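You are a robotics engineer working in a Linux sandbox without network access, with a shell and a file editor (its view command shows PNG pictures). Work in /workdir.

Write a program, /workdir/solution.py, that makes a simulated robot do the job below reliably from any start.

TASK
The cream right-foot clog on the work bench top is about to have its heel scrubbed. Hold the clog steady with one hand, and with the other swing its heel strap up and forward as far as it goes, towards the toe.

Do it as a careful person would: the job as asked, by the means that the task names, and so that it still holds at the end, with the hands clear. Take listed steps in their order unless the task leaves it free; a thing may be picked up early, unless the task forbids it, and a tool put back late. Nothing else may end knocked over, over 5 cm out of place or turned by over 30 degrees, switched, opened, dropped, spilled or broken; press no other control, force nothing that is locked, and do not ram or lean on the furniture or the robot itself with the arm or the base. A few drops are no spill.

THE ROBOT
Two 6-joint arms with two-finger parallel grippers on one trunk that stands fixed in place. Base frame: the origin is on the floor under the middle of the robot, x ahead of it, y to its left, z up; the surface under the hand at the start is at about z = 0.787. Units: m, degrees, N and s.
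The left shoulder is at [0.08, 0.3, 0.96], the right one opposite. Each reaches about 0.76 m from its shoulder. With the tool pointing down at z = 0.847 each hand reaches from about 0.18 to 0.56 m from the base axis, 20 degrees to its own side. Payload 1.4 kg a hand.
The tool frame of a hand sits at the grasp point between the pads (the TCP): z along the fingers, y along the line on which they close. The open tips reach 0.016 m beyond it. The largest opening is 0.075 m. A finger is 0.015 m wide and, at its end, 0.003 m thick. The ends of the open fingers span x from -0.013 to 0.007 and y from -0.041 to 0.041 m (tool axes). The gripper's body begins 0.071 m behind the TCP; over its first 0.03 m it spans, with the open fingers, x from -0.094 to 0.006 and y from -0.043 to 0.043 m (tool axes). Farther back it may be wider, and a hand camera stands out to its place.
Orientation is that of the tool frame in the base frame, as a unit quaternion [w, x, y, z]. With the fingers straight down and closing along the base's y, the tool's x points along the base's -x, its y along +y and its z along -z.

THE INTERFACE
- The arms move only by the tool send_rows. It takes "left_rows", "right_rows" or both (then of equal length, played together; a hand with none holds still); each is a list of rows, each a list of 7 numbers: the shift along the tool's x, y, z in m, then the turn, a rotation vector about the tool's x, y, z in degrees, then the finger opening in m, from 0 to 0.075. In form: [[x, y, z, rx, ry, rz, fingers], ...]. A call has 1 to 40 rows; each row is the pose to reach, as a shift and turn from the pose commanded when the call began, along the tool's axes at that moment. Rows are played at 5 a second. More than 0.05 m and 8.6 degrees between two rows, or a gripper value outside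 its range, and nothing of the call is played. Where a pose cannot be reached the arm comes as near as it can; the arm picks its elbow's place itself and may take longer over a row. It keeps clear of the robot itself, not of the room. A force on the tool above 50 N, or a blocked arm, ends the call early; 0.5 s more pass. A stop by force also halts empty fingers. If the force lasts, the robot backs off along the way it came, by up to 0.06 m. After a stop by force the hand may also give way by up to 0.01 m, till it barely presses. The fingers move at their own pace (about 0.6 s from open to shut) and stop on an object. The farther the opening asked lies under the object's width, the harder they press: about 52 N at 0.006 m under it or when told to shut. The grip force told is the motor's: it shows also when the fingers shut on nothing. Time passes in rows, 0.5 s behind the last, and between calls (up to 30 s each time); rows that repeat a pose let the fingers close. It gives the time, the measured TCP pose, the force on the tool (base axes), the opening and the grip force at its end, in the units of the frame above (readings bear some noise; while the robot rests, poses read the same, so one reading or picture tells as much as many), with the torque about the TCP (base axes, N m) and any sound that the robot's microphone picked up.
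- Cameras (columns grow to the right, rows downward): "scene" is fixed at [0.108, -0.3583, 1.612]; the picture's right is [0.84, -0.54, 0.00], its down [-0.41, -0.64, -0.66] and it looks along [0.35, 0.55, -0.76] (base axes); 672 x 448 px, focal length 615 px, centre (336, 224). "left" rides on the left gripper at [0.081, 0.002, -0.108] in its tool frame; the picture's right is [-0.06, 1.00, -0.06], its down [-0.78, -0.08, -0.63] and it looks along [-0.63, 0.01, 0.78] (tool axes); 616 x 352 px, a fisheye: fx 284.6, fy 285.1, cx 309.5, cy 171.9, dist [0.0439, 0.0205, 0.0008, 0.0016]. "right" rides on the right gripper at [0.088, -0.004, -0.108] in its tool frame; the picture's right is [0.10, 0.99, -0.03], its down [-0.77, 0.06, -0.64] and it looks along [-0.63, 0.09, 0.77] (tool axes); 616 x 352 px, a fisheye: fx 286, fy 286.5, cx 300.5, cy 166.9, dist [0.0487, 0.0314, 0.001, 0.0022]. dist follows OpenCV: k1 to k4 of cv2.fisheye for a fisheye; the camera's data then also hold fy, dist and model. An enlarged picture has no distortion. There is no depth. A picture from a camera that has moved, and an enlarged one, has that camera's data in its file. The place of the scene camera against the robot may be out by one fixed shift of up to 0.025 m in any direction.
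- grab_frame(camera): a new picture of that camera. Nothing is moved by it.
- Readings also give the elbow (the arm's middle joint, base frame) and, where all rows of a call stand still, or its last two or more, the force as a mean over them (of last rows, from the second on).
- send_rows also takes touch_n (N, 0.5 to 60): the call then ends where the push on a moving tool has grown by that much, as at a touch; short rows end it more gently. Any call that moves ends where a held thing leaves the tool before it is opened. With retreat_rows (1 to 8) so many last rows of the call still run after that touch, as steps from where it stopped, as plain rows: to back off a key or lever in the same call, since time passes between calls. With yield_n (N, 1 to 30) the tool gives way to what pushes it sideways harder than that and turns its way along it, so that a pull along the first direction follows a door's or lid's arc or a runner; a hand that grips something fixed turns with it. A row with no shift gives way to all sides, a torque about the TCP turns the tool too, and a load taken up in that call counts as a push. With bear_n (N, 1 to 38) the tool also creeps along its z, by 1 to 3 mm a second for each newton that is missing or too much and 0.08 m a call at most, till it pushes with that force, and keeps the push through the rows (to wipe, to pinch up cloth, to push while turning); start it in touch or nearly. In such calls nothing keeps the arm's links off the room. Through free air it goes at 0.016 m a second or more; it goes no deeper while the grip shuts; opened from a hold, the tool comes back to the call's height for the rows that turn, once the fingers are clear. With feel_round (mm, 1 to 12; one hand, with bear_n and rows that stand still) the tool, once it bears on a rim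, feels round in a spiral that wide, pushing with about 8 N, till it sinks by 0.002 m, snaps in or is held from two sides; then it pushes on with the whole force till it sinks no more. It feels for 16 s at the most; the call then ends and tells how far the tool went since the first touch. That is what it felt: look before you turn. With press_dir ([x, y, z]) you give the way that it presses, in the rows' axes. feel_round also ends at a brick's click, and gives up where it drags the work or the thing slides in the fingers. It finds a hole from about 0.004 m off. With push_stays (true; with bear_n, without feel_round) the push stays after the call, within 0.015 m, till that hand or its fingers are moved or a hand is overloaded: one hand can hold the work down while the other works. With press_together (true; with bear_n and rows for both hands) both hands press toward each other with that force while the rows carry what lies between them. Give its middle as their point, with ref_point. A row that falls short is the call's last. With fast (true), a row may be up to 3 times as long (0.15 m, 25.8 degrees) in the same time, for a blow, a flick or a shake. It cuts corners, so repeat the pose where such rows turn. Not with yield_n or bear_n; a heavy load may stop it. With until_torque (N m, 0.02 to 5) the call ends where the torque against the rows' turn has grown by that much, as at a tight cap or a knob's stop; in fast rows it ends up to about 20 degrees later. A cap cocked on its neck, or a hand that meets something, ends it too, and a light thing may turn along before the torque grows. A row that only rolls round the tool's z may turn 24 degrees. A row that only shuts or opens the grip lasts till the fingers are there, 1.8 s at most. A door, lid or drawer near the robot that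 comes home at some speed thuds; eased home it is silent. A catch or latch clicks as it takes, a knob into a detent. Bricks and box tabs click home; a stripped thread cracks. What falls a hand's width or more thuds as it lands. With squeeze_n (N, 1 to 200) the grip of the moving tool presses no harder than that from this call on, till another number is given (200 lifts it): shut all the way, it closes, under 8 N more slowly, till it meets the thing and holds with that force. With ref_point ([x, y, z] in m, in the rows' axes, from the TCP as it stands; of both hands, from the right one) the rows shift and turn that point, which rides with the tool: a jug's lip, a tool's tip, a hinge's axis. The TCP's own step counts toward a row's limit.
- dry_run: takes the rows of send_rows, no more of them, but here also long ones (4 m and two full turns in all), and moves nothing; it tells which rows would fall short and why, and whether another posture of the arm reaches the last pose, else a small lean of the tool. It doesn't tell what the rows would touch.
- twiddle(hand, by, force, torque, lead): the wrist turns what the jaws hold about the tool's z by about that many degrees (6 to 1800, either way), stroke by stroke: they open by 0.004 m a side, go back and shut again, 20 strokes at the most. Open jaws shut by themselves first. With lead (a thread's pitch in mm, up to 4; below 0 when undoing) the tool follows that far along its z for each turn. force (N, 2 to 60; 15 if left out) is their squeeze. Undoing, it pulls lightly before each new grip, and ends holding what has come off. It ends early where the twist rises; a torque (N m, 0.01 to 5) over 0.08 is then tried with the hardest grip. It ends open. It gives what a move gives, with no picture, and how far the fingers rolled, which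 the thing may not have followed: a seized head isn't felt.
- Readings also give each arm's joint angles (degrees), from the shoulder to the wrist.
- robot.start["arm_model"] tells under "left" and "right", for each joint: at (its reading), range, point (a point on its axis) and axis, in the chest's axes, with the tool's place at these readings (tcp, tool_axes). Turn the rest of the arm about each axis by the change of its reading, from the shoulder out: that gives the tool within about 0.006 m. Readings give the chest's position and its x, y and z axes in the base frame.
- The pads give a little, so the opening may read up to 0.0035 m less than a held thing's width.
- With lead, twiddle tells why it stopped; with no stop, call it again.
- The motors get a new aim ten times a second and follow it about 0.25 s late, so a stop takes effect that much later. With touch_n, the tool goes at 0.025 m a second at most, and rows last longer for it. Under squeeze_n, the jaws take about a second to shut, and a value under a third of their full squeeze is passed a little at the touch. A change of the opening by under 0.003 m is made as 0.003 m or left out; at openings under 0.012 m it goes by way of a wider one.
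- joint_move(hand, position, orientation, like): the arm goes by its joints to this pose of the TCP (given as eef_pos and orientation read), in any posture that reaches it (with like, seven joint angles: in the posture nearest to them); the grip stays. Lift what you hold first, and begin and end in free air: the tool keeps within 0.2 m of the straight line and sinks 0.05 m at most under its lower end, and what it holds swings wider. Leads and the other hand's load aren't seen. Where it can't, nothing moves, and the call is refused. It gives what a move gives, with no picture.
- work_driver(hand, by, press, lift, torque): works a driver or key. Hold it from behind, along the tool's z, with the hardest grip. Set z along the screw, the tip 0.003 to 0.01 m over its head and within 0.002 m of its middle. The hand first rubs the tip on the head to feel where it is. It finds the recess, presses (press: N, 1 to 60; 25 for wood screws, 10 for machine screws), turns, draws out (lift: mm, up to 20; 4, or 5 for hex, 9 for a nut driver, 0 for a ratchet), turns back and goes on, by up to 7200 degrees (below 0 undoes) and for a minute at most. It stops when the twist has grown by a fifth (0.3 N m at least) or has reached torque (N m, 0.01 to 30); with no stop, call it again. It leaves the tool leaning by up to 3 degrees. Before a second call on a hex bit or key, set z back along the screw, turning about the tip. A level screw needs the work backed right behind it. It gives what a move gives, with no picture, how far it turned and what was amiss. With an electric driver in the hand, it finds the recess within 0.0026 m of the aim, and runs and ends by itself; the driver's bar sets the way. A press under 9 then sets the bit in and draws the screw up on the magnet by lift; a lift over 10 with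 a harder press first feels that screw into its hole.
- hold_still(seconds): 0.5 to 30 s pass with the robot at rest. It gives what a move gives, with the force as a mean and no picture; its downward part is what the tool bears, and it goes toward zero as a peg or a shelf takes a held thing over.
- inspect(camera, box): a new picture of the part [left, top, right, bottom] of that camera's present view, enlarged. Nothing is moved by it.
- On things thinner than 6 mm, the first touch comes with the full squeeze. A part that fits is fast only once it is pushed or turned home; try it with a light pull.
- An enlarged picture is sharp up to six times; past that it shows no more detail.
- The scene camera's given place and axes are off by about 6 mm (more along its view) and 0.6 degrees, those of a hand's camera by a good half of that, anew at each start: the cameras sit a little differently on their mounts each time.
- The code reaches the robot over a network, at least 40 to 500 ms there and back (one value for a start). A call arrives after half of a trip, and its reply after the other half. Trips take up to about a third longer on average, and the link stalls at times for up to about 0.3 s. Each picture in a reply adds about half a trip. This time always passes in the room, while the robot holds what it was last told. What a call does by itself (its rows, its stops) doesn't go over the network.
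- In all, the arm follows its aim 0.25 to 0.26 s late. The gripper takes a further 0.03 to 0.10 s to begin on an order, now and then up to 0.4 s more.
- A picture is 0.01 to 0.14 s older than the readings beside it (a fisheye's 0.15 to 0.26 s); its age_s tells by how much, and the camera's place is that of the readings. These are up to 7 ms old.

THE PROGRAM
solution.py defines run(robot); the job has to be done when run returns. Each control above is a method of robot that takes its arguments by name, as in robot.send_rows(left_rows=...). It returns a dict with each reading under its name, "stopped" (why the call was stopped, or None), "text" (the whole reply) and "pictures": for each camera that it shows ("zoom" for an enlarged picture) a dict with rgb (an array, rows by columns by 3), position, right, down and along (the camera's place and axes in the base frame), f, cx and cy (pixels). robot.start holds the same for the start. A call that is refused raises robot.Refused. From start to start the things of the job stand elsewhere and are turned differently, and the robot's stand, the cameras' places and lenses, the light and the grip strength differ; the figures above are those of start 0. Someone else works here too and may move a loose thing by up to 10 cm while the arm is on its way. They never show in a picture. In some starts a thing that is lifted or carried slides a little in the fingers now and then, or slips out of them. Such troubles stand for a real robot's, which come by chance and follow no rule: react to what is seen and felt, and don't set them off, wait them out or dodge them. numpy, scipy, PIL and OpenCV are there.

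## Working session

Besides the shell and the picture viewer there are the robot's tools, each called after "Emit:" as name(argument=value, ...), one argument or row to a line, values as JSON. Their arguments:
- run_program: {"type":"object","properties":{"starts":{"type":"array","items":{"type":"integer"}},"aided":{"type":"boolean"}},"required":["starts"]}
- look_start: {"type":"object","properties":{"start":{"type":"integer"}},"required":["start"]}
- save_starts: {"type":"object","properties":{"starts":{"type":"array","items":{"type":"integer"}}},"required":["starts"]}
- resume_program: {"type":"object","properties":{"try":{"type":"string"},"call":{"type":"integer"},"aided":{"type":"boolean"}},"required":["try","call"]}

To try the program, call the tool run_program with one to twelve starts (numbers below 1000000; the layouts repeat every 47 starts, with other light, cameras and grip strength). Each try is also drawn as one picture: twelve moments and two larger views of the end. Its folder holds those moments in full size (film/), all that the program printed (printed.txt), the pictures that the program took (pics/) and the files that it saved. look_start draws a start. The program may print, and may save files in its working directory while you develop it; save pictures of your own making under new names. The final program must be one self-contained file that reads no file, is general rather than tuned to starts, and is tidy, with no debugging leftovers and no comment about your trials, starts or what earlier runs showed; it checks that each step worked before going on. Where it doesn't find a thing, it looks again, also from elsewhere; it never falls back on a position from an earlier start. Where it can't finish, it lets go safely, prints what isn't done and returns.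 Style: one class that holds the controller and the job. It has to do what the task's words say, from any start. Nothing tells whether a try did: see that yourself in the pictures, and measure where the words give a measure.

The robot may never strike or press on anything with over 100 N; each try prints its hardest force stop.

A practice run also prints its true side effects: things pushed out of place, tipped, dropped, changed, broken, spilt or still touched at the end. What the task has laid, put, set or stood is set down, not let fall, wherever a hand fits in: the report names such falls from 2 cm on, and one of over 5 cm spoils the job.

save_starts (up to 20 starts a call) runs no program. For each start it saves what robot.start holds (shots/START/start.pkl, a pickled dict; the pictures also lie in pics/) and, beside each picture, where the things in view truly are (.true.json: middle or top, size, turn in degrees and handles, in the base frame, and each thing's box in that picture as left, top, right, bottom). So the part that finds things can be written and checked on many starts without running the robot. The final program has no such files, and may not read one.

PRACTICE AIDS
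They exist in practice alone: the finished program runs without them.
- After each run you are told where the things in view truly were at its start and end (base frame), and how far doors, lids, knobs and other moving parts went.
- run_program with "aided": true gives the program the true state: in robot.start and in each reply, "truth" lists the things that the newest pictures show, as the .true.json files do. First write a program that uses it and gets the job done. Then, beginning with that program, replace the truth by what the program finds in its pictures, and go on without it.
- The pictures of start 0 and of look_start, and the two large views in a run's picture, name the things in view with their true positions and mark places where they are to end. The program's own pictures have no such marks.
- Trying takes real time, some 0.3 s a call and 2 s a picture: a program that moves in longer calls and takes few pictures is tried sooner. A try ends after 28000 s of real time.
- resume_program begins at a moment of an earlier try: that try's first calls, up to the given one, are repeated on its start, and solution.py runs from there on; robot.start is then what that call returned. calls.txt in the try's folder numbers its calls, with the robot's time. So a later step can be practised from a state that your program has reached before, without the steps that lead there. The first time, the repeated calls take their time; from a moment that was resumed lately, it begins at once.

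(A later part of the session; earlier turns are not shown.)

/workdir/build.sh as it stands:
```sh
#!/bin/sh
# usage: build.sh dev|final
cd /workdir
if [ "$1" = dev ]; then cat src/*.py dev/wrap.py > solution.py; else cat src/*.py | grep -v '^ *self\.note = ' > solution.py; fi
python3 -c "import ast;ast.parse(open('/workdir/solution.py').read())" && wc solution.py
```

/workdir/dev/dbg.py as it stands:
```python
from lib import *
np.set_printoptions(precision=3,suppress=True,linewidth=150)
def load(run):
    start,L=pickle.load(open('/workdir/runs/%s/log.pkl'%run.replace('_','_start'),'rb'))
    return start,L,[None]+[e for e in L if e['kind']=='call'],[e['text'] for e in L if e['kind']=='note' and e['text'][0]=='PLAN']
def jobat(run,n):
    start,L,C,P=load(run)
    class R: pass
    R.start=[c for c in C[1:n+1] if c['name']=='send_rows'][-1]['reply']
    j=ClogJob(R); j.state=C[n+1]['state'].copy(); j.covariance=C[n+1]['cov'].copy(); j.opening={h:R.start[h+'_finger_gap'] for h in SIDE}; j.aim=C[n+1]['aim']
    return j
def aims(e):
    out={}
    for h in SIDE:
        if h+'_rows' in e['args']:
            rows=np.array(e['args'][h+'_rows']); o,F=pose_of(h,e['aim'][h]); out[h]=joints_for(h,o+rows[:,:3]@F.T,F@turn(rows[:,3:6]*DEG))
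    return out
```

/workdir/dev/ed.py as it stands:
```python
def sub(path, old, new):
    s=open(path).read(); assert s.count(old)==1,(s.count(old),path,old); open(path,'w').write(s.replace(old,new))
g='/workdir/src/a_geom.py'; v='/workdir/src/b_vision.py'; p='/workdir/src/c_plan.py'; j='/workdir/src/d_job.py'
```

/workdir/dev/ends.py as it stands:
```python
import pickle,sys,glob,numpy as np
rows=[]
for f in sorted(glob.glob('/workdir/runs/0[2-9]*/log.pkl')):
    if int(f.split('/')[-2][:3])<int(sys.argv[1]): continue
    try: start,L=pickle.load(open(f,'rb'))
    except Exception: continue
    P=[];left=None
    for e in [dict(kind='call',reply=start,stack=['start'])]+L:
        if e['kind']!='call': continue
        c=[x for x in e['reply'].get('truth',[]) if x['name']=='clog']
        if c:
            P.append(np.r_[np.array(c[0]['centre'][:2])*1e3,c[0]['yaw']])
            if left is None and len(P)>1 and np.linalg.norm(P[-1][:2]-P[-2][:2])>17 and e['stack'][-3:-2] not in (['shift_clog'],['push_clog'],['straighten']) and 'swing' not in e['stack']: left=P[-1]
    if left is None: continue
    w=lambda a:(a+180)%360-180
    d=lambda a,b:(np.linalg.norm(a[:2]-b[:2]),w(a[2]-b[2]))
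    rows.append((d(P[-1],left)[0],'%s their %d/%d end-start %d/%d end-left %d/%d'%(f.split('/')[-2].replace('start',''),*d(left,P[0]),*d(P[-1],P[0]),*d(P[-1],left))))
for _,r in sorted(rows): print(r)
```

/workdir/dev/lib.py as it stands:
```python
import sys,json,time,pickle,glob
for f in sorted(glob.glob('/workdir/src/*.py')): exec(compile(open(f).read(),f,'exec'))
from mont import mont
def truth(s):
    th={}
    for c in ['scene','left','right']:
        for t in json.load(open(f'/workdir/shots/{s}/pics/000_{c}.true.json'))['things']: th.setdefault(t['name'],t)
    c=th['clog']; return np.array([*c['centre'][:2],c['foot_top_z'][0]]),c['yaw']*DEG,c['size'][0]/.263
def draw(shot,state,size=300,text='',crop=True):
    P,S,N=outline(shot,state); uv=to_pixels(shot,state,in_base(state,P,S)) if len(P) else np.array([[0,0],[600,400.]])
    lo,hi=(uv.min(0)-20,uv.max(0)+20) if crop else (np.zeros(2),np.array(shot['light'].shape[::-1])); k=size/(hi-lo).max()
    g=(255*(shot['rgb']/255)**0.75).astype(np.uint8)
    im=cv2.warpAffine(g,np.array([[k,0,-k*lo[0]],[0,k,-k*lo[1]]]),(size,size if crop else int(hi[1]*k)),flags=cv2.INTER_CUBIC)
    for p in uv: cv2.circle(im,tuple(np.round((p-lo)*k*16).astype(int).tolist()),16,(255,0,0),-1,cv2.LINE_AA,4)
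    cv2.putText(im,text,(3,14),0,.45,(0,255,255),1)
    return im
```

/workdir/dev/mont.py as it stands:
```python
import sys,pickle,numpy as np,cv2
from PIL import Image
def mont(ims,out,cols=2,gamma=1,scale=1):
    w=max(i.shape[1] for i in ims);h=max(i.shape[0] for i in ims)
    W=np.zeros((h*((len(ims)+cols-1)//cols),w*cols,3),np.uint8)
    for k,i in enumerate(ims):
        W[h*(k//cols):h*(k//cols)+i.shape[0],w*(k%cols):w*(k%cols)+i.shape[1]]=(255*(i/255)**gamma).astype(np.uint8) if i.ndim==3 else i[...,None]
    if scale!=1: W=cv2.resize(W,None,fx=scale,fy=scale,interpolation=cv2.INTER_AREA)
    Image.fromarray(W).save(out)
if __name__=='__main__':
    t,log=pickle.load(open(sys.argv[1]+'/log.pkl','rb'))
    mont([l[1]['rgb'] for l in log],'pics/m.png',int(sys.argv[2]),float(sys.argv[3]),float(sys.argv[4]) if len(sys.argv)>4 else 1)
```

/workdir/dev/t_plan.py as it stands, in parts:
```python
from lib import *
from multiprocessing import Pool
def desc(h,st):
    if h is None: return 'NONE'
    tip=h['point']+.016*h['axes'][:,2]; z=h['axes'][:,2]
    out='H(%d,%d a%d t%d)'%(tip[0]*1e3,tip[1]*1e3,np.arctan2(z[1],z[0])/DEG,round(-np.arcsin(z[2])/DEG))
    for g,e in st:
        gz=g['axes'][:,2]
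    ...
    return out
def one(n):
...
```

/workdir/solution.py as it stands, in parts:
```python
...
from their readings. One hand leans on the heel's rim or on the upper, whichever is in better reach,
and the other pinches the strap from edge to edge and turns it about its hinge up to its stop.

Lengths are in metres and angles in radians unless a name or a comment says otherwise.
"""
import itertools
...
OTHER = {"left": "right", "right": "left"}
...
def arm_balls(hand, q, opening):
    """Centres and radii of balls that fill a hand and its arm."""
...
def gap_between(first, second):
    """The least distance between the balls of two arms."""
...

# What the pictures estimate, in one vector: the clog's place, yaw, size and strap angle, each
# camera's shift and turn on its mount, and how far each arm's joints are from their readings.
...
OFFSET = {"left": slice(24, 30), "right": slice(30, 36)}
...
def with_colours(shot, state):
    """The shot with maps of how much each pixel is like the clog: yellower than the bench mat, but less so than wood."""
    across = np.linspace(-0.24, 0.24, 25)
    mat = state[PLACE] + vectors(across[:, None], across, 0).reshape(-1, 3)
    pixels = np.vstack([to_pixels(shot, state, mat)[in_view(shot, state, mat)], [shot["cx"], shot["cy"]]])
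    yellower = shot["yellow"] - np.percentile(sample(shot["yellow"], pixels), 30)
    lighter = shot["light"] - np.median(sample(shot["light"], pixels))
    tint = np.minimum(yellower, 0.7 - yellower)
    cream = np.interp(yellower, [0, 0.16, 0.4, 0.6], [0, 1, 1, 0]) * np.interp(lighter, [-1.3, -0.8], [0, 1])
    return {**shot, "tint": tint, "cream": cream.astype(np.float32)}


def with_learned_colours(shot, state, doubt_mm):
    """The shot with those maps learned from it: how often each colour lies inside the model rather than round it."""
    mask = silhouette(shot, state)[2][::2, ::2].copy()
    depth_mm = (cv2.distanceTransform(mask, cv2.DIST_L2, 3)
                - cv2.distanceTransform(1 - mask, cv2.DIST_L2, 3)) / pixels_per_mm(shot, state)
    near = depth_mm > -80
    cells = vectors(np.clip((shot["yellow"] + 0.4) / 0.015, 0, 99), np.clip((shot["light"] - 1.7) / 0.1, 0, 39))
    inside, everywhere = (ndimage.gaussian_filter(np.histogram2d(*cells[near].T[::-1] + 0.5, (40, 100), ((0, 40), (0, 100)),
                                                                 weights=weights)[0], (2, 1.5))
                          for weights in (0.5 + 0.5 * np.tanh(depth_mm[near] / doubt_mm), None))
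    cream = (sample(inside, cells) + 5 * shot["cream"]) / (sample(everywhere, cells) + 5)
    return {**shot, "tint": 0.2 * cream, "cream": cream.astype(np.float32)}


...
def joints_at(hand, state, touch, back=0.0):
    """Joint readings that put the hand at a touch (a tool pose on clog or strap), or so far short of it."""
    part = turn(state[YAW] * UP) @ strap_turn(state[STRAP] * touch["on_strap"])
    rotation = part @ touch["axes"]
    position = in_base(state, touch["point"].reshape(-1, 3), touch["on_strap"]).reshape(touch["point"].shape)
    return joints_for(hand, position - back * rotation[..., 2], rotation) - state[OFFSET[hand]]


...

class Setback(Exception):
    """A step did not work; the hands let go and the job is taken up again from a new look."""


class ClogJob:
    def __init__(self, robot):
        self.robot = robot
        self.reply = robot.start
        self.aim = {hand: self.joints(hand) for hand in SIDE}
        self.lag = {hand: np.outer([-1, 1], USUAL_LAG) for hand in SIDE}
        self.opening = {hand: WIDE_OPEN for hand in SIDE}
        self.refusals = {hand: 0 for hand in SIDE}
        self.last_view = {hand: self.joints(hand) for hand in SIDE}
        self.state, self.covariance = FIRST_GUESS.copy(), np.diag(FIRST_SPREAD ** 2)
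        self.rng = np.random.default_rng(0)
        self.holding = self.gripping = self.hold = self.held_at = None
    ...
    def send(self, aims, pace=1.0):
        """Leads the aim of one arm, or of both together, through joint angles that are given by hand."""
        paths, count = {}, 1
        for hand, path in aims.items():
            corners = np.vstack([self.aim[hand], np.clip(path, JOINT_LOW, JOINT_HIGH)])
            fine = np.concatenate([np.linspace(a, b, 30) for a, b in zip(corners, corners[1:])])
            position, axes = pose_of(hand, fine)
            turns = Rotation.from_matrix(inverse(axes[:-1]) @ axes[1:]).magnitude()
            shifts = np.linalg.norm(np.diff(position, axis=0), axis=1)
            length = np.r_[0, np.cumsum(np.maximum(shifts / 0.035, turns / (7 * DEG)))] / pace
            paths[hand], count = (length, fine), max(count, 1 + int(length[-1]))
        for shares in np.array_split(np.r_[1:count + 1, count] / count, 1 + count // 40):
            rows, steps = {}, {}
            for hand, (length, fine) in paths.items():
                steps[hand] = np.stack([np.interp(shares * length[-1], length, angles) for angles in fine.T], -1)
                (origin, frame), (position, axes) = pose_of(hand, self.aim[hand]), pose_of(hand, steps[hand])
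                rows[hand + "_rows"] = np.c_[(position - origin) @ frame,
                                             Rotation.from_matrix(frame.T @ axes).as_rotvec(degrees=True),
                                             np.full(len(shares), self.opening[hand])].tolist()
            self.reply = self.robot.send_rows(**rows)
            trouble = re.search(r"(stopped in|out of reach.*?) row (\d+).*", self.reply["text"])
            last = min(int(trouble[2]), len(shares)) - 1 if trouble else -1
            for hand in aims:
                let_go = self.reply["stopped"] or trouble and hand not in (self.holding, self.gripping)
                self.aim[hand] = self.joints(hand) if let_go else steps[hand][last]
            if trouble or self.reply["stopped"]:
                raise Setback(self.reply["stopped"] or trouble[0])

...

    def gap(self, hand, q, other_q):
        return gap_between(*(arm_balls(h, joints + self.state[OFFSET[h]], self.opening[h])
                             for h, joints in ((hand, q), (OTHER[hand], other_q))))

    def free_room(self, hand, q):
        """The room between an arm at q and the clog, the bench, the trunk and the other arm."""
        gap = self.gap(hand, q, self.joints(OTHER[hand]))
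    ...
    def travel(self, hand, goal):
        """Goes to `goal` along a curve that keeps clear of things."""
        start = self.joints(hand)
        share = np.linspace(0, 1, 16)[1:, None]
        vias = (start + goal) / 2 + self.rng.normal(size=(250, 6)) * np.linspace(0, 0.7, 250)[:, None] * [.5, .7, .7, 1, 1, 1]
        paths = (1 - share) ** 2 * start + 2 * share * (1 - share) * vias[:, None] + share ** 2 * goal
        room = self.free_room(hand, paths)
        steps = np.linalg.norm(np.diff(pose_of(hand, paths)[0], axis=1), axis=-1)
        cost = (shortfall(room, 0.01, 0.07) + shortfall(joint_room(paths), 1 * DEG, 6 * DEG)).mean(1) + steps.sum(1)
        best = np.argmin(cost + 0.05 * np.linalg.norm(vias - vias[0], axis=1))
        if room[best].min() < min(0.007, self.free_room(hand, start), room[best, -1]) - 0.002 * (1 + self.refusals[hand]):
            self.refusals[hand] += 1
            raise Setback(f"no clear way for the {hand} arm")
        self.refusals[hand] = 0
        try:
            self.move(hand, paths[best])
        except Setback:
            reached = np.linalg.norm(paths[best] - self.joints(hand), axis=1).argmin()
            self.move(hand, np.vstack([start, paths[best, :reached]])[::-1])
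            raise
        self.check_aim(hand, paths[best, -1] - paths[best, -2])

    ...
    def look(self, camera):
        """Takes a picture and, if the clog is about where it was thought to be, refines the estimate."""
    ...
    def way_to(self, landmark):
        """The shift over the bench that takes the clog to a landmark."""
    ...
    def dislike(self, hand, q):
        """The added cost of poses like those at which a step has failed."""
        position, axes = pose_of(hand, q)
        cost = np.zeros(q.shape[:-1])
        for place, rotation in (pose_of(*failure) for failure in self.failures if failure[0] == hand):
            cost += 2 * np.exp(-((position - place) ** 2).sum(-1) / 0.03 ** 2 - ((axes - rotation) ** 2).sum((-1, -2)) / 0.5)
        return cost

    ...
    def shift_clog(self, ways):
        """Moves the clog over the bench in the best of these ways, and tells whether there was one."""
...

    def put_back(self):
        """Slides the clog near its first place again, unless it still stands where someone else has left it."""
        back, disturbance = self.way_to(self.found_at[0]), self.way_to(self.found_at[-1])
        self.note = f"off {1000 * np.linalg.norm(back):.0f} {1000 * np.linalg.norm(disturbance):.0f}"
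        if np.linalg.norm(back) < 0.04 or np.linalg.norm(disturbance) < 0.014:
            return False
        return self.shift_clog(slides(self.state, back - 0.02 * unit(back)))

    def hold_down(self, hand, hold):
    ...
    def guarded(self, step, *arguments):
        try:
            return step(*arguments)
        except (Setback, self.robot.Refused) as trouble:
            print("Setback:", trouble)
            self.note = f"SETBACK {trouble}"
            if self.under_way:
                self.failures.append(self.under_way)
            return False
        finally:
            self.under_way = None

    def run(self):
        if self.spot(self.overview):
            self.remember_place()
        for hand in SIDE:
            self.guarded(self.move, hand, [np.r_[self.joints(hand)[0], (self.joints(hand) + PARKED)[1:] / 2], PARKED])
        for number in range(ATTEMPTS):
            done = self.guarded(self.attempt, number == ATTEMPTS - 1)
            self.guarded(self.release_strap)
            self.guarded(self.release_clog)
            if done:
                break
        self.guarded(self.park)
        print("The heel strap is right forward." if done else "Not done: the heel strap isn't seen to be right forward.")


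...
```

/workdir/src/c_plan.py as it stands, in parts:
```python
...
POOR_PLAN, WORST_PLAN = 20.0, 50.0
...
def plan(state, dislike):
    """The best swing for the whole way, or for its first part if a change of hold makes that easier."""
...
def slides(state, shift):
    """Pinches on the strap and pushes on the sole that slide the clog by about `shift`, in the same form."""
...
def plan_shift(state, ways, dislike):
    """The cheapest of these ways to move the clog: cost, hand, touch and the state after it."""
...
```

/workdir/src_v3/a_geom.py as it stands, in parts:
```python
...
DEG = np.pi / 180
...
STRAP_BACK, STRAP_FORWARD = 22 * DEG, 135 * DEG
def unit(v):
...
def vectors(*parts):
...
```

Emit:
run_program(
  starts=[2001,2002,2003,2004,2005,2006,2007,2008,2009,2010,2011,2012],
  aided=true,
)

```text
start 2001: the program ran to its end; ended at 107 s after 59 calls; force stops 0; side effects: none; picture: runs/036_start2001/film.png
truly, at the start (base frame, m): clog middle [0.653, -0.061, 0.84], turned -61.0 degrees; right heel strap middle [0.612, 0.009, 0.868], turned to 22.0 degrees (shut 8.0, open 135.0); polish drawer middle [0.765, -0.299, 0.67], slid to 0.0 (shut 0.0, open 0.35); brush drawer middle [0.778, 0.27, 0.67], slid to 0.0 (shut 0.0, open 0.35)
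truly, at the end (base frame, m): clog middle [0.654, -0.061, 0.84], turned -61.0 degrees; right heel strap middle [0.661, -0.078, 0.888], turned to 135.0 degrees (shut 8.0, open 135.0)
truly, parts that move: right heel strap turns from 8 (shut) to 135 (open) degrees: 22 at the start, 22 to 135 on the way, 135 at the end; polish drawer slides from 0 (shut) to 350 (open) mm: 0 at the start, 0 to 0 on the way, 0 at the end; brush drawer slides from 0 (shut) to 350 (open) mm: 0 at the start, 0 to 0 on the way, 0 at the end
The heel strap is right forward.

start 2002: the program ran to its end; ended at 107 s after 58 calls; force stops 0; side effects: none; picture: runs/036_start2002/film.png
truly, at the start (base frame, m): clog middle [0.576, -0.155, 0.843], turned 34.0 degrees; right heel strap middle [0.509, -0.203, 0.871], turned to 22.0 degrees (shut 8.0, open 135.0)
truly, at the end (base frame, m): clog middle [0.577, -0.154, 0.843], turned 34.0 degrees; right heel strap middle [0.593, -0.145, 0.892], turned to 135.0 degrees (shut 8.0, open 135.0)
truly, parts that move: right heel strap turns from 8 (shut) to 135 (open) degrees: 22 at the start, 21.8 to 135 on the way, 135 at the end
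The heel strap is right forward.

start 2003: the program ran to its end; ended at 173 s after 107 calls; force stops 0; side effects: none; picture: runs/036_start2003/film.png
truly, at the start (base frame, m): clog middle [0.564, 0.022, 0.69], turned 90.0 degrees; right heel strap middle [0.566, -0.054, 0.716], turned to 22.0 degrees (shut 8.0, open 135.0)
truly, at the end (base frame, m): clog middle [0.523, 0.08, 0.69], turned 94.0 degrees; right heel strap middle [0.524, 0.097, 0.735], turned to 135.0 degrees (shut 8.0, open 135.0)
truly, parts that move: right heel strap turns from 8 (shut) to 135 (open) degrees: 22 at the start, 21.5 to 135 on the way, 135 at the end; polish drawer slides from 0 (shut) to 326 (open) mm: 0 at the start, 0 to 0 on the way, 0 at the end; brush drawer slides from 0 (shut) to 326 (open) mm: 0 at the start, 0 to 0 on the way, 0 at the end
Setback: the clog isn't seen where it was
The heel strap is right forward.

start 2004: the program ran to its end; ended at 259 s after 157 calls; force stops 0; side effects: none; picture: runs/036_start2004/film.png
truly, at the start (base frame, m): clog middle [0.574, 0.123, 0.852], turned -171.0 degrees; right heel strap middle [0.655, 0.138, 0.88], turned to 22.0 degrees (shut 8.0, open 135.0); polish drawer middle [0.524, -0.256, 0.681], slid to 0.0 (shut 0.0, open 0.354); brush drawer middle [0.567, 0.318, 0.681], slid to 0.0273 (shut 0.0, open 0.354)
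truly, at the end (base frame, m): clog middle [0.579, 0.122, 0.852], turned -175.0 degrees; right heel strap middle [0.56, 0.122, 0.901], turned to 135.0 degrees (shut 8.0, open 135.0)
truly, parts that move: right heel strap turns from 8 (shut) to 135 (open) degrees: 22 at the start, 22 to 135 on the way, 135 at the end; polish drawer slides from 0 (shut) to 354 (open) mm: 0 at the start, 0 to 0 on the way, 0 at the end; brush drawer slides from 0 (shut) to 354 (open) mm: 27.3 at the start, 27.3 to 27.3 on the way, 27.3 at the end
Setback: the right hand's place is out of reach
The heel strap is right forward.

start 2005: the program ran to its end; ended at 142 s after 74 calls; force stops 0; side effects: none; picture: runs/036_start2005/film.png
truly, at the start (base frame, m): clog middle [0.493, 0.036, 0.765], turned 60.0 degrees; right heel strap middle [0.454, -0.037, 0.793], turned to 22.0 degrees (shut 8.0, open 135.0)
truly, at the end (base frame, m): clog middle [0.491, 0.039, 0.765], turned 62.0 degrees; right heel strap middle [0.502, 0.055, 0.814], turned to 135.0 degrees (shut 8.0, open 135.0)
truly, parts that move: right heel strap turns from 8 (shut) to 135 (open) degrees: 22 at the start, 21.6 to 135 on the way, 135 at the end; polish drawer slides from 0 (shut) to 358 (open) mm: 0 at the start, 0 to 0 on the way, 0 at the end
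The heel strap is right forward.

start 2006: the program ran to its end; ended at 182 s after 112 calls; force stops 0; side effects: none; picture: runs/036_start2006/film.png
truly, at the start (base frame, m): clog middle [0.514, -0.332, 0.801], turned 24.0 degrees; right heel strap middle [0.444, -0.365, 0.828], turned to 22.0 degrees (shut 8.0, open 135.0); brush drawer middle [0.499, 0.326, 0.641], slid to 0.0 (shut 0.0, open 0.33)
truly, at the end (base frame, m): clog middle [0.514, -0.333, 0.801], turned 23.0 degrees; right heel strap middle [0.531, -0.329, 0.847], turned to 135.0 degrees (shut 8.0, open 135.0)
truly, parts that move: right heel strap turns from 8 (shut) to 135 (open) degrees: 22 at the start, 21.4 to 135 on the way, 135 at the end; brush drawer slides from 0 (shut) to 330 (open) mm: 0 at the start, 0 to 0 on the way, 0 at the end; polish drawer slides from 0 (shut) to 330 (open) mm: 0 at the start, 0 to 0 on the way, 0 at the end
The heel strap is right forward.

start 2007: the program ran to its end; ended at 131 s after 73 calls; force stops 0; side effects: none; picture: runs/036_start2007/film.png
truly, at the start (base frame, m): clog middle [0.509, -0.135, 0.746], turned 0.0 degrees; right heel strap middle [0.426, -0.137, 0.775], turned to 22.0 degrees (shut 8.0, open 135.0); polish drawer middle [0.518, -0.24, 0.589], slid to 0.0 (shut 0.0, open 0.358)
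truly, at the end (base frame, m): clog middle [0.513, -0.134, 0.746], turned 0.0 degrees; right heel strap middle [0.532, -0.136, 0.796], turned to 135.0 degrees (shut 8.0, open 135.0)
truly, parts that move: right heel strap turns from 8 (shut) to 135 (open) degrees: 22 at the start, 22 to 135 on the way, 135 at the end; polish drawer slides from 0 (shut) to 358 (open) mm: 0 at the start, 0 to 0 on the way, 0 at the end; brush drawer slides from 0 (shut) to 358 (open) mm: 66.7 at the start, 66.7 to 66.7 on the way, 66.7 at the end
The heel strap is right forward.

start 2008: the program ran to its end; ended at 176 s after 93 calls; force stops 0; side effects: none; picture: runs/036_start2008/film.png
truly, at the start (base frame, m): clog middle [0.409, -0.228, 0.788], turned 110.0 degrees; right heel strap middle [0.439, -0.305, 0.817], turned to 22.0 degrees (shut 8.0, open 135.0)
truly, at the end (base frame, m): clog middle [0.416, -0.232, 0.788], turned 115.0 degrees; right heel strap middle [0.409, -0.214, 0.838], turned to 135.0 degrees (shut 8.0, open 135.0)
truly, parts that move: right heel strap turns from 8 (shut) to 135 (open) degrees: 22 at the start, 22 to 135 on the way, 135 at the end; polish drawer slides from 0 (shut) to 358 (open) mm: 0 at the start, 0 to 0 on the way, 0 at the end
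The heel strap is right forward.

start 2009: the program ran to its end; ended at 242 s after 118 calls; force stops 0; side effects: none; picture: runs/036_start2009/film.png
truly, at the start (base frame, m): clog middle [0.608, -0.032, 0.77], turned -68.0 degrees; right heel strap middle [0.575, 0.043, 0.798], turned to 22.0 degrees (shut 8.0, open 135.0)
truly, at the end (base frame, m): clog middle [0.674, -0.037, 0.77], turned -59.0 degrees; right heel strap middle [0.681, -0.054, 0.819], turned to 135.0 degrees (shut 8.0, open 135.0)
truly, parts that move: right heel strap turns from 8 (shut) to 135 (open) degrees: 22 at the start, 22 to 135 on the way, 135 at the end; flip lid turns from 0 (shut) to 175 (open) degrees: 172 at the start, 172 to 172 on the way, 172 at the end
Setback: the right hand doesn't get to its place
Setback: the clog isn't seen where it was
The heel strap is right forward.

start 2010: the program ran to its end; ended at 189 s after 103 calls; force stops 0; side effects: none; picture: runs/036_start2010/film.png
truly, at the start (base frame, m): clog middle [0.603, 0.154, 0.757], turned 42.0 degrees; right heel strap middle [0.548, 0.102, 0.783], turned to 22.0 degrees (shut 8.0, open 135.0); brush drawer middle [0.536, 0.305, 0.603], slid to 0.0 (shut 0.0, open 0.324)
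truly, at the end (base frame, m): clog middle [0.592, 0.207, 0.757], turned 52.0 degrees; right heel strap middle [0.604, 0.219, 0.802], turned to 135.0 degrees (shut 8.0, open 135.0)
truly, parts that move: right heel strap turns from 8 (shut) to 135 (open) degrees: 22 at the start, 22 to 135 on the way, 135 at the end; brush drawer slides from 0 (shut) to 324 (open) mm: 0 at the start, 0 to 0 on the way, 0 at the end; polish drawer slides from 0 (shut) to 324 (open) mm: 0 at the start, 0 to 0 on the way, 0 at the end
Setback: the clog isn't seen where it was
Setback: out of reach, approached as far as the arm can: row 6 (row 6: the arm would meet the other arm; short by 0.016 m and 0.0 degrees)
The heel strap is right forward.

start 2011: the program ran to its end; ended at 195 s after 104 calls; force stops 0; side effects: none; picture: runs/036_start2011/film.png
truly, at the start (base frame, m): clog middle [0.479, -0.18, 0.682], turned -81.0 degrees; right heel strap middle [0.466, -0.108, 0.707], turned to 22.0 degrees (shut 8.0, open 135.0)
truly, at the end (base frame, m): clog middle [0.493, -0.253, 0.682], turned -79.0 degrees; right heel strap middle [0.494, -0.269, 0.725], turned to 135.0 degrees (shut 8.0, open 135.0)
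truly, parts that move: right heel strap turns from 8 (shut) to 135 (open) degrees: 22 at the start, 22 to 135 on the way, 135 at the end; polish drawer slides from 0 (shut) to 314 (open) mm: 0 at the start, 0 to 0 on the way, 0 at the end; brush drawer slides from 0 (shut) to 314 (open) mm: 0 at the start, 0 to 0 on the way, 0 at the end
Setback: the clog isn't seen where it was
The heel strap is right forward.

start 2012: the program ran to its end; ended at 174 s after 93 calls; force stops 0; side effects: none; picture: runs/036_start2012/film.png
truly, at the start (base frame, m): clog middle [0.55, -0.067, 0.706], turned -150.0 degrees; right heel strap middle [0.615, -0.027, 0.732], turned to 22.0 degrees (shut 8.0, open 135.0)
truly, at the end (base frame, m): clog middle [0.562, -0.072, 0.706], turned -155.0 degrees; right heel strap middle [0.546, -0.077, 0.752], turned to 134.0 degrees (shut 8.0, open 135.0)
truly, parts that move: right heel strap turns from 8 (shut) to 135 (open) degrees: 22 at the start, 22 to 134 on the way, 134 at the end; brush drawer slides from 0 (shut) to 331 (open) mm: 60.3 at the start, 60.3 to 60.3 on the way, 60.3 at the end
The heel strap is right forward.
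```

```bash
cd /workdir && export OMP_NUM_THREADS=1 OPENBLAS_NUM_THREADS=1 && LIM=900 python3 dev/sum.py $(ls -dv runs/036_*); python3 dev/ends.py 36
```

```text
2001: l 4.7 H(-112,-3 a-15 t18) 135:(y-36 p79 w0) [s135 tilt1 mv1 yw0 tq1.4 F9 g22-22] <57 off 2 2> | fit0.69 T1.0 est135 true135 n59 107s
2002: r 3.1 H(-111,-4 a20 t18) 135:(y28 p-69 w10) [s135 tilt1 mv1 yw1 tq0.8 F13 g21-22] <56 off 2 2> | fit0.56 T0.3 est133 true135 n58 106s
2003: l 3.7 H(4,0 a-160 t50) 80:(y37 p-34 w0) (13 glide MOVED 72 5) (14 BADLOOK left 0.11) <14 clog isn't seen where it was> l 3.7 H(4,0 a180 t50) 80:(y37 p-34 w0) [s80 tilt0 mv0 yw1 tq0.3 F7 g20-20] r 1.3 H(-112,-3 a-14 t26) 135:(y28 p-70 w20) [s135 tilt2 mv1 yw1 tq0.4 F8 g20-20] <105 off 70 2> | fit0.80 T0.3 est135 true135 n107 173s
2004: r 8.2 H(4,0 a180 t35) 80:(y-40 p94 w20) [s73 tilt0 mv1 yw1 tq2.0 F16 g20-20] l 4.0 H(-108,-13 a114 t18) 85:(y37 p-88 w20) 135:(y27 p-89 w10) [s84 tilt0 mv2 yw1 tq1.8 F14 g19-20] <85 right hand's place is out of reach> r 3.0 H(35,0 a180 t20) 110:(y-41 p73 w10) 135:(y-34 p69 w0) [s116 tilt1 mv0 yw1 tq2.0 F10 g21-21] [s135 tilt4 mv3 yw1 tq2.0 F15 g22-22] (146 set_fingers MOVED 5 0) <155 off 4 4> | fit0.64 T1.6 est133 true135 n157 259s
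2005: r 3.3 H(-113,0 a35 t26) 64:(y36 p-44 w0) 135:(y28 p-69 w10) [s65 tilt1 mv1 yw0 tq0.6 F9 g22-22] [s135 tilt1 mv2 yw2 tq0.7 F8 g22-23] <72 off 3 3> | fit0.49 T0.3 est135 true135 n74 141s
2006: r 6.2 H(4,0 a40 t65) 55:(y37 p-87 w0) [s55 tilt1 mv1 yw0 tq0.5 F12 g19-19] r 3.3 H(-112,0 a0 t26) 122:(y34 p-84 w10) 135:(y33 p-96 w20) [s122 tilt1 mv1 yw0 tq0.5 F12 g20-20] [s135 tilt1 mv2 yw1 tq0.7 F14 g19-20] <110 off 1 1> | fit0.52 T0.3 est134 true135 n112 182s
2007: l 3.2 H(-115,2 a-70 t18) 93:(y-39 p63 w0) 135:(y-36 p81 w20) [s93 tilt3 mv4 yw2 tq2.2 F14 g20-21] [s135 tilt2 mv4 yw0 tq2.1 F16 g21-23] <71 off 5 5> | fit0.64 T1.5 est135 true135 n73 131s
2008: l 4.0 H(4,0 a160 t50) 80:(y40 p-47 w0) [s83 tilt3 mv3 yw3 tq2.4 F14 g21-21] l 2.3 H(44,0 a140 t20) 135:(y30 p-38 w20) [s135 tilt2 mv6 yw5 tq2.3 F18 g21-22] <91 off 6 6> | fit0.75 T2.3 est134 true135 n93 176s
2009: r 2.8 H(4,0 a140 t35) 80:(y-42 p43 w0) <18 right hand doesn't get to its place> r 3.5 H(4,0 a140 t20) 80:(y-42 p43 w0) [s81 tilt1 mv1 yw1 tq0.3 F8 g21-21] l 1.1 H(-112,0 a0 t26) 135:(y-36 p80 w10) (68 travel MOVED 59 4) (69 BADLOOK right 0.05) <69 clog isn't seen where it was> l 1.0 H(-112,3 a14 t26) 135:(y-35 p90 w10) [s135 tilt1 mv6 yw4 tq0.3 F7 g21-22] <116 off 64 6> | fit0.68 T0.4 est134 true135 n118 241s
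2010: l 4.2 H(3,0 a-120 t50) 55:(y-37 p49 w10) (11 glide MOVED 23 4) (12 shoot MOVED 31 6) (12 BADLOOK left 0.33) <12 clog isn't seen where it was> l 3.9 H(3,0 a-120 t50) 55:(y36 p-44 w10) [s60 tilt0 mv0 yw0 tq0.4 F9 g19-19] <50 out of reach, approached as far as arm can: row 6 (row 6: ar> r 1.8 H(-113,0 a35 t26) 135:(y29 p-60 w20) [s135 tilt2 mv2 yw2 tq0.7 F12 g19-20] <101 off 58 0> | fit0.77 T0.7 est134 true135 n103 188s
2011: r 3.9 H(4,0 a180 t50) 80:(y-39 p29 w0) (11 glide MOVED 54 0) (12 shoot MOVED 19 0) (12 BADLOOK right 0.20) <12 clog isn't seen where it was> r 4.1 H(4,0 a160 t50) 55:(y-42 p53 w0) [s58 tilt0 mv1 yw0 tq0.6 F13 g18-18] l 2.0 H(-112,0 a0 t26) 135:(y-30 p54 w20) [s135 tilt1 mv3 yw2 tq0.5 F9 g18-19] <102 off 71 4> | fit0.67 T0.5 est134 true135 n104 194s
2012: r 4.6 H(4,0 a180 t50) 80:(y-40 p83 w0) [s81 tilt0 mv2 yw2 tq2.2 F12 g20-21] r 2.6 H(44,0 a-160 t35) 135:(y-36 p81 w20) [s134 tilt1 mv10 yw9 tq1.9 F14 g20-22] <91 off 14 14> | fit0.78 T2.5 est133 true134 n93 174s
036_2003 their 72/5 end-start 71/4 end-left 1/-1
036_2009 their 59/5 end-start 66/9 end-left 7/4
036_2011 their 54/0 end-start 74/2 end-left 19/2
036_2010 their 23/4 end-start 54/10 end-left 30/6
```

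```bash
cd /workdir/dev && export OMP_NUM_THREADS=1 OPENBLAS_NUM_THREADS=1 && cat calls.py; python3 calls.py 036_2010 46 53; python3 calls.py 033_66 66 73;  python3 calls.py 036_2009 12 19; python3 calls.py 033_66 36 43
```

```text
from dbg import *
run=sys.argv[1]; a,b=int(sys.argv[2]),int(sys.argv[3])
s,L,C,P=load(run); n=0
for e in L:
    if e['kind']=='call':
        n+=1
        if e['name']=='send_rows' and a<=n<=b:
            for h,A in aims(e).items():
                q=read_joints(e['reply'],h); o=OTHER[h]; qo=read_joints(e['reply'],o); st=e['state']; op=e['args'][h+'_rows'][0][6]
                gap=gap_between(arm_balls(h,A,op),arm_balls(o,e['aim'][o],e['reply'][o+'_finger_gap']))
                gap2=gap_between(arm_balls(h,A+st[OFFSET[h]],op),arm_balls(o,qo+st[OFFSET[o]],e['reply'][o+'_finger_gap']))
                print(n,'/'.join(e['stack'][-3:-1]),h[0],(q/DEG).round().astype(int),((A[-1]-q)/DEG).round(1),np.round(e['reply'][h+'_wrist_force']).astype(int),'aimgap %d true %d'%(gap.min()*1e3,gap2.min()*1e3),(np.min(clearances(h,st,A,op),1)*1e3).astype(int))
    elif e['kind']=='note' and a<=n<=b and e['text'][0]!='PLAN': print('  ',e['text'][:70])
    elif e['kind']=='look' and a<=n<=b: print('   look',e['camera'],'%.2f'%e['share'],(e['state'][:3]*1e3).round(),(e['state'][[YAW,STRAP]]/DEG).round())
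46 guarded/attempt l [  1  63  54  46 -39  20] [-3.3  9.6  5.7 13.5  4.9  0.6] [ 7  7 22] aimgap 9 true 1 [-18   1   1]
46 guarded/attempt r [ 56  68  52  12 -48  80] [ 0.1  3.1  0.7  6.5  3.8 -2.3] [-4 -6  5] aimgap 16 true 86 [25  0 14]
   want 55 now 53 torque 1.3 holder 13
47 guarded/attempt l [  1  63  54  46 -39  20] [-3.3  9.6  5.7 13.4  4.9  0.6] [ 8  7 22] aimgap 7 true -5 [-18   1   2]
47 guarded/attempt r [ 56  75  35  27 -48  80] [ 0.1  4.1 -0.5  8.2  3.9 -2.6] [-4 -7  6] aimgap 5 true 71 [22  0 15]
   want 60 now 58 torque 1.4 holder 14
48 guarded/attempt l [  2  62  53  46 -39  20] [-0.8  3.3  2.2  2.9  3.   0.5] [-4  0  9] aimgap 10 true -3 [-19 -10  -9]
48 guarded/attempt r [ 56  75  34  28 -49  80] [ 0.1 -0.2  1.1 -1.   0.7 -0.1] [3 6 1] aimgap -13 true 46 [29 -1 -4]
49 attempt/release_strap r [ 56  75  34  28 -49  80] [ 0.1 -0.2  1.1 -1.   0.7 -0.2] [2 4 0] aimgap 11 true 35 [52 25  5]
50 release_strap/back_off r [ 61  66  48  28 -51  85] [ 1.7 -3.7  3.4  0.9 -1.5  1.9] [ 4  7 -1] aimgap 0 true 18 [55 35  0]
   SETBACK out of reach, approached as far as the arm can: row 6 (row 6: 
51 guarded l [  2  62  53  46 -40  20] [-0.3  0.4 -0.4  0.4  0.3  0.2] [-3 -1  2] aimgap 7 true 20 [30 -4  8]
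52 release_clog/back_off l [  7  56  50  60 -41  26] [ 0.1 -1.1 -0.4  0.2 -0.5  0.4] [ 5  1 -2] aimgap 20 true 34 [30  6 49]
53 survey/travel l [ 21  40  67  74 -41 -33] [ 0.1 -0.8  0.2 -0.  -0.5 -0.2] [3 1 0] aimgap 62 true 67 [52 79 62]
   look right 0.85 [ 711. -152.  725.] [251.  22.]
67 survey/travel l [-34  46  51  43  12  37] [-0.2  0.5  0.1  0.1  0.4  0.3] [2 0 2] aimgap 45 true 59 [ 91 116 105]
   look left 0.92 [ 714. -154.  725.] [251.  22.]
69 survey/travel r [ 27  60  87 -48 -28 -45] [-17.6 -28.3 -15.1  92.9  32.3  13.9] [ 5  3 -3] aimgap 6 true 14 [41 27 26]
70 survey/travel r [ 36  73  83 -63 -38 -56] [ 0.1  2.  -2.  -0.5 -0.6 -0.8] [-4 -2  5] aimgap 19 true 25 [13 38 21]
   SETBACK out of reach, approached as far as the arm can: row 3 (row 3: 
71 survey/travel l [-23  43  62  28 -17  40] [ 0.2 -1.   0.6 -0.6 -0.7  0.2] [ 6 -4  1] aimgap 71 true 72 [102 120 112]
   look left 0.83 [ 715. -155.  725.] [252.  22.]
73 survey/travel r [-6 34 82 32 31 34] [ 0.3  0.2  0.8 -1.  -0.3  1.1] [-4  1 -1] aimgap 46 true 45 [43 56 51]
   look right 1.00 [612. -22. 727.] [293.  22.]
13 reach_in/glide r [11 67 43 38 47  0] [ 0.2  0.2  1.1 -0.8 -0.6  0.5] [-9 -1  1] aimgap 174 true 171 [58 19 67]
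   look right 1.00 [613. -22. 727.] [294.  22.]
15 reach_in/glide r [13 71 38 38 46  2] [ 0.2  0.1  0.8 -0.6 -0.4  0.4] [0 0 1] aimgap 162 true 160 [52  4 58]
   look right 1.00 [612. -22. 727.] [294.  22.]
17 reach_in/trim r [13 71 39 37 47  2] [-0.  -0.4 -0.4  0.5  0.6  0.2] [5 0 0] aimgap 163 true 161 [52  6 59]
18 reach_in/trim r [13 71 39 36 48  2] [-0.  -0.4  0.5 -0.4  0.9  0.4] [ 6  1 -1] aimgap 164 true 162 [53  9 60]
   want miss 7
   SETBACK the right hand doesn't get to its place
19 guarded r [12 71 39 36 48  2] [ 0.1 -0.4  0.6 -0.4  0.2 -0. ] [-2 -1  0] aimgap 164 true 162 [53  7 59]
   look right 0.96 [ 745. -166.  729.] [251.  22.]
37 reach_in/glide r [ 29  86  52 -47 -32 -58] [-0.2  0.8 -0.5  0.8  0.3  0.3] [-7 -3  4] aimgap 79 true 73 [13 12  5]
   look right 0.96 [ 745. -166.  729.] [251.  22.]
39 reach_in/glide r [ 28  92  37 -38 -31 -58] [-0.2  0.8 -0.2  0.3  0.1  0.2] [-11  -4   4] aimgap 77 true 72 [13 -1  4]
   look right 0.92 [ 744. -167.  729.] [251.  22.]
41 reach_in/trim r [ 28  92  37 -38 -31 -58] [-0.   0.2  0.3 -0.  -0.2 -0.1] [-8 -4  4] aimgap 72 true 66 [19  3 10]
42 reach_in/trim r [ 28  92  36 -37 -31 -58] [-0.   0.1  0.9 -0.1 -0.2  0.3] [-7 -4  2] aimgap 70 true 65 [20  4 10]
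   want miss 8
   SETBACK the right hand doesn't get to its place
43 guarded r [ 28  92  36 -37 -31 -58] [-0.   0.1 -0.1 -0.2 -0.   0. ] [-3 -2  1] aimgap 66 true 61 [26 12  5]
```

```bash
cd /workdir/dev && export OMP_NUM_THREADS=1 OPENBLAS_NUM_THREADS=1 && cat > t_rand.py <<'E'
from lib import *
from t_plan import desc
from multiprocessing import Pool
Z=lambda h,q:np.zeros(q.shape[:-1])
def case(n):
    g=np.random.default_rng(n); o,_,_=truth(n%47); o[2]=truth(g.integers(47))[0][2]; o[1]*=g.choice([-1,1]); a=g.uniform(0,6.283)
    o=o+g.uniform(0,.1)*np.array([np.cos(a),np.sin(a),0])
    return np.r_[o,g.uniform(-np.pi,np.pi),g.uniform(.87,1),STRAP_BACK,np.zeros(18),g.normal(size=12)*1.5*DEG]
def one(n):
    st=case(n); out='%d %s %d:'%(n,st[:3].round(2),st[3]/DEG)
    for k in range(4):
        c=plan(st,Z)[0]; out+=' %.0f'%c
        if c<=POOR_PLAN: return k,c,out
        c,h,t,a=plan_shift(st,slides(st,.04*unit(vectors(.45-st[0],-st[1],0))),Z)
        if not h: return 9,c,out+' nopush'
        out+=' [%s%.0f]'%(h[0],c); st=a
    return 8,c,out
if __name__=='__main__':
    R=Pool(2).map(one,range(int(sys.argv[1]),int(sys.argv[2])),1)
    print(np.percentile([c for k,c,r in R],[50,75,90,95]).round(1),np.bincount([k for k,c,r in R]))
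    for k,c,r in R:
        if k>1: print(k,r)
E
time python3 t_rand.py 0 280
```

```text
Still running in the background as job /tmp/bash_jobs.1000/0890c4d575ba (pid 8467).
```

```bash
cat /tmp/bash_jobs.1000/0890c4d575ba/stdout; tail -4 /tmp/bash_jobs.1000/0890c4d575ba/stderr
```

```text
[ 3.6  4.8 10.5 12.5] [265   6   1   3   0   0   0   0   0   5]
9 1 [ 0.77 -0.12  0.69] 161: 50 nopush
3 28 [ 0.63 -0.21  0.72] -168: 50 [r8] 50 [r9] 50 [l14] 10
3 79 [ 0.6  -0.29  0.73] -167: 50 [r4] 50 [r4] 50 [r5] 10
9 89 [ 0.7  -0.08  0.74] -172: 50 nopush
2 126 [0.52 0.33 0.8 ] 172: 33 [l1] 24 [l1] 12
9 142 [0.81 0.16 0.79] 165: 50 nopush
9 183 [ 0.75 -0.05  0.68] -151: 50 nopush
9 189 [0.79 0.15 0.72] 117: 50 nopush
3 256 [0.81 0.   0.79] -12: 50 [l0] 50 [l0] 50 [l0] 10

real	15m15.378s
user	29m8.448s
sys	0m38.439s
```

```bash
cd /workdir/dev && python3 - <<'E'
from ed import *
sub(j,'''class Setback(Exception):
    """A step did not work; the hands let go and the job is taken up again from a new look."""


class ClogJob:
''','''class ClogJob:
    """The controller and the job. A step that doesn't work raises RuntimeError; the hands then let go and try anew."""

''')
s=open(j).read().replace('raise Setback','raise RuntimeError').replace('except Setback','except RuntimeError').replace('except (Setback','except (RuntimeError'); open(j,'w').write(s)
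sub(j,'''    def gap(self, hand, q, other_q):
        return gap_between(*(arm_balls(h, joints + self.state[OFFSET[h]], self.opening[h])
                             for h, joints in ((hand, q), (OTHER[hand], other_q))))
''','''    def gap(self, hand, q, other_q):
        """The gap between the arms as they stand or, if that is less, as the robot takes them to stand."""
        arms = (hand, q), (OTHER[hand], other_q)
        true = gap_between(*(arm_balls(h, joints + self.state[OFFSET[h]], self.opening[h]) for h, joints in arms))
        return np.minimum(true, gap_between(*(arm_balls(h, joints, self.opening[h]) for h, joints in arms)))
''')
sub(j,'''        vias = (start + goal) / 2 + self.rng.normal(size=(250, 6)) * np.linspace(0, 0.7, 250)[:, None] * [.5, .7, .7, 1, 1, 1]
''','''        detours = self.rng.normal(size=(250, 6)) * np.outer(np.linspace(0, 0.7, 250), [0.5, 0.7, 0.7, 1, 1, 1])
        vias = (start + goal) / 2 + detours
''')
sub(j,'np.linalg.norm(vias - vias[0], axis=1)','np.linalg.norm(detours, axis=1)')
sub(j,'''        if room[best].min() < min(0.007, self.free_room(hand, start), room[best, -1]) - 0.002 * (1 + self.refusals[hand]):
''','''        needed = min(0.007, self.free_room(hand, start), room[best, -1]) - 0.002 * (1 + self.refusals[hand])
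        if room[best].min() < needed:
''')
sub(j,'''            cost += 2 * np.exp(-((position - place) ** 2).sum(-1) / 0.03 ** 2 - ((axes - rotation) ** 2).sum((-1, -2)) / 0.5)
''','''            apart = ((position - place) ** 2).sum(-1) / 0.03 ** 2 + ((axes - rotation) ** 2).sum((-1, -2)) / 0.5
            cost += 2 * np.exp(-apart)
''')
sub(j,'''    def put_back(self):
        """Slides the clog near its first place again, unless it still stands where someone else has left it."""
        back, disturbance = self.way_to(self.found_at[0]), self.way_to(self.found_at[-1])
        self.note = f"off {1000 * np.linalg.norm(back):.0f} {1000 * np.linalg.norm(disturbance):.0f}"
        if np.linalg.norm(back) < 0.04 or np.linalg.norm(disturbance) < 0.014:
            return False
        return self.shift_clog(slides(self.state, back - 0.02 * unit(back)))
''','''    def is_displaced(self):
        """The clog stands neither near its first place nor where someone else has left it."""
        self.note = f"off {[round(1000 * np.linalg.norm(self.way_to(place))) for place in self.found_at]}"
        return all(np.linalg.norm(self.way_to(place)) > limit for place, limit in zip(self.found_at, (0.04, 0.016)))

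    def put_back(self):
        """If the robot has displaced the clog, slides it near its first place again. Tells whether it did."""
        back = self.way_to(self.found_at[0])
        return self.is_displaced() and self.shift_clog(slides(self.state, back - 0.02 * unit(back)))
''')
sub(j,'''        print("The heel strap is right forward." if done else "Not done: the heel strap isn't seen to be right forward.")
''','''        print("The heel strap is right forward." if done else "Not done: the heel strap isn't seen right forward.")
        if self.surveyed and self.is_displaced():
            print("Not done: the clog isn't back in its place.")
''')
sub(v,'''"""The shot with maps of how much each pixel is like the clog: yellower than the bench mat, but less so than wood."""''','''"""The shot with maps of how like the clog each pixel is: yellower than the bench mat, but less so than wood."""''')
sub(v,'''    inside, everywhere = (ndimage.gaussian_filter(np.histogram2d(*cells[near].T[::-1] + 0.5, (40, 100), ((0, 40), (0, 100)),
                                                                 weights=weights)[0], (2, 1.5))
                          for weights in (0.5 + 0.5 * np.tanh(depth_mm[near] / doubt_mm), None))
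''','''    counts = [np.histogram2d(*cells[near].T[::-1] + 0.5, (40, 100), ((0, 40), (0, 100)), weights=weights)[0]
              for weights in (0.5 + 0.5 * np.tanh(depth_mm[near] / doubt_mm), None)]
    inside, everywhere = ndimage.gaussian_filter(counts, (0, 2, 1.5))
''')
sub(g,'''and the other pinches the strap from edge to edge and turns it about its hinge up to its stop.
''','''and the other pinches the strap from edge to edge and turns it about its hinge up to its stop.
A clog that someone has turned is turned back; one that is out of reach is slid nearer, and is left
near its first place.
''')
sub(v,'# What the pictures estimate, in one vector:','# The pictures. What they estimate is one vector:')
s=open(p).read(); open(p,'w').write("# The plans. A touch is a tool pose in the frame of the clog or of its strap; a dict of arrays holds many at once.\n"+s)
sub(p,'"""Joint readings that put the hand at a touch (a tool pose on clog or strap), or so far short of it."""','"""Joint readings that put the hand at a touch, or so far short of it."""')
s=open(j).read(); open(j,'w').write("# The job.\n"+s)
E
cd ..; ./build.sh final; awk 'length>120{print FNR": "$0}' solution.py; python3 -m pyflakes solution.py 2>&1 | head; python3 -m pycodestyle --max-line-length=120 solution.py 2>&1 | head; grep -n -B4 -A2 '^# The \(plans\|job\|pictures\)' solution.py; ./build.sh dev
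```

```text
 1241  7991 64315 solution.py
665:         worst = np.maximum(worst, cost + shortfall(from_strap, 0.002, 0.011) + if_stiff(shortfall(-tipping, -0.15, 0.5)))
950:         """Joint readings at which the hand's camera sees the whole clog, clear of the other arm and the scene's view."""
python3.13: No module named pyflakes
python3.13: No module named pycodestyle
217-    field = ndimage.distance_transform_edt(free) * cell
218-    return lambda p: ndimage.map_coordinates(field, np.moveaxis((p - low) / cell, -1, 0), order=1, mode="nearest")
219-
220-
221:# The pictures. What they estimate is one vector: the clog's place, yaw, size and strap angle, each
222-# camera's shift and turn on its mount, and how far each arm's joints are from their readings.
223-PLACE, YAW, SIZE, STRAP = slice(0, 3), 3, 4, 5
--
470-        fits.append(fine_fit(shot, guess, prior, spread))
471-    return max(fits, key=lambda fit: fit[0])
472-
473-
474:# The plans. A touch is a tool pose in the frame of the clog or of its strap; a dict of arrays holds many at once.
475-FROM_CLOG = distance_field(sole_grid(60), upper_grid(40))
476-FROM_STRAP = distance_field(strap_grid(60) * [1, 1, 1.15])
--
769-            best = cost.min(), hand, pick(touches, cost.argmin()), after
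770-    return best
771-
772-
773:# The job.
774-PARKED = np.array([0, 0, 75, 75, 0, 0]) * DEG
775-USUAL_LAG = np.array([0.2, 0.6, 0.4, 0.3, 0.3, 0.25]) * DEG
 1285  8262 66873 solution.py
```

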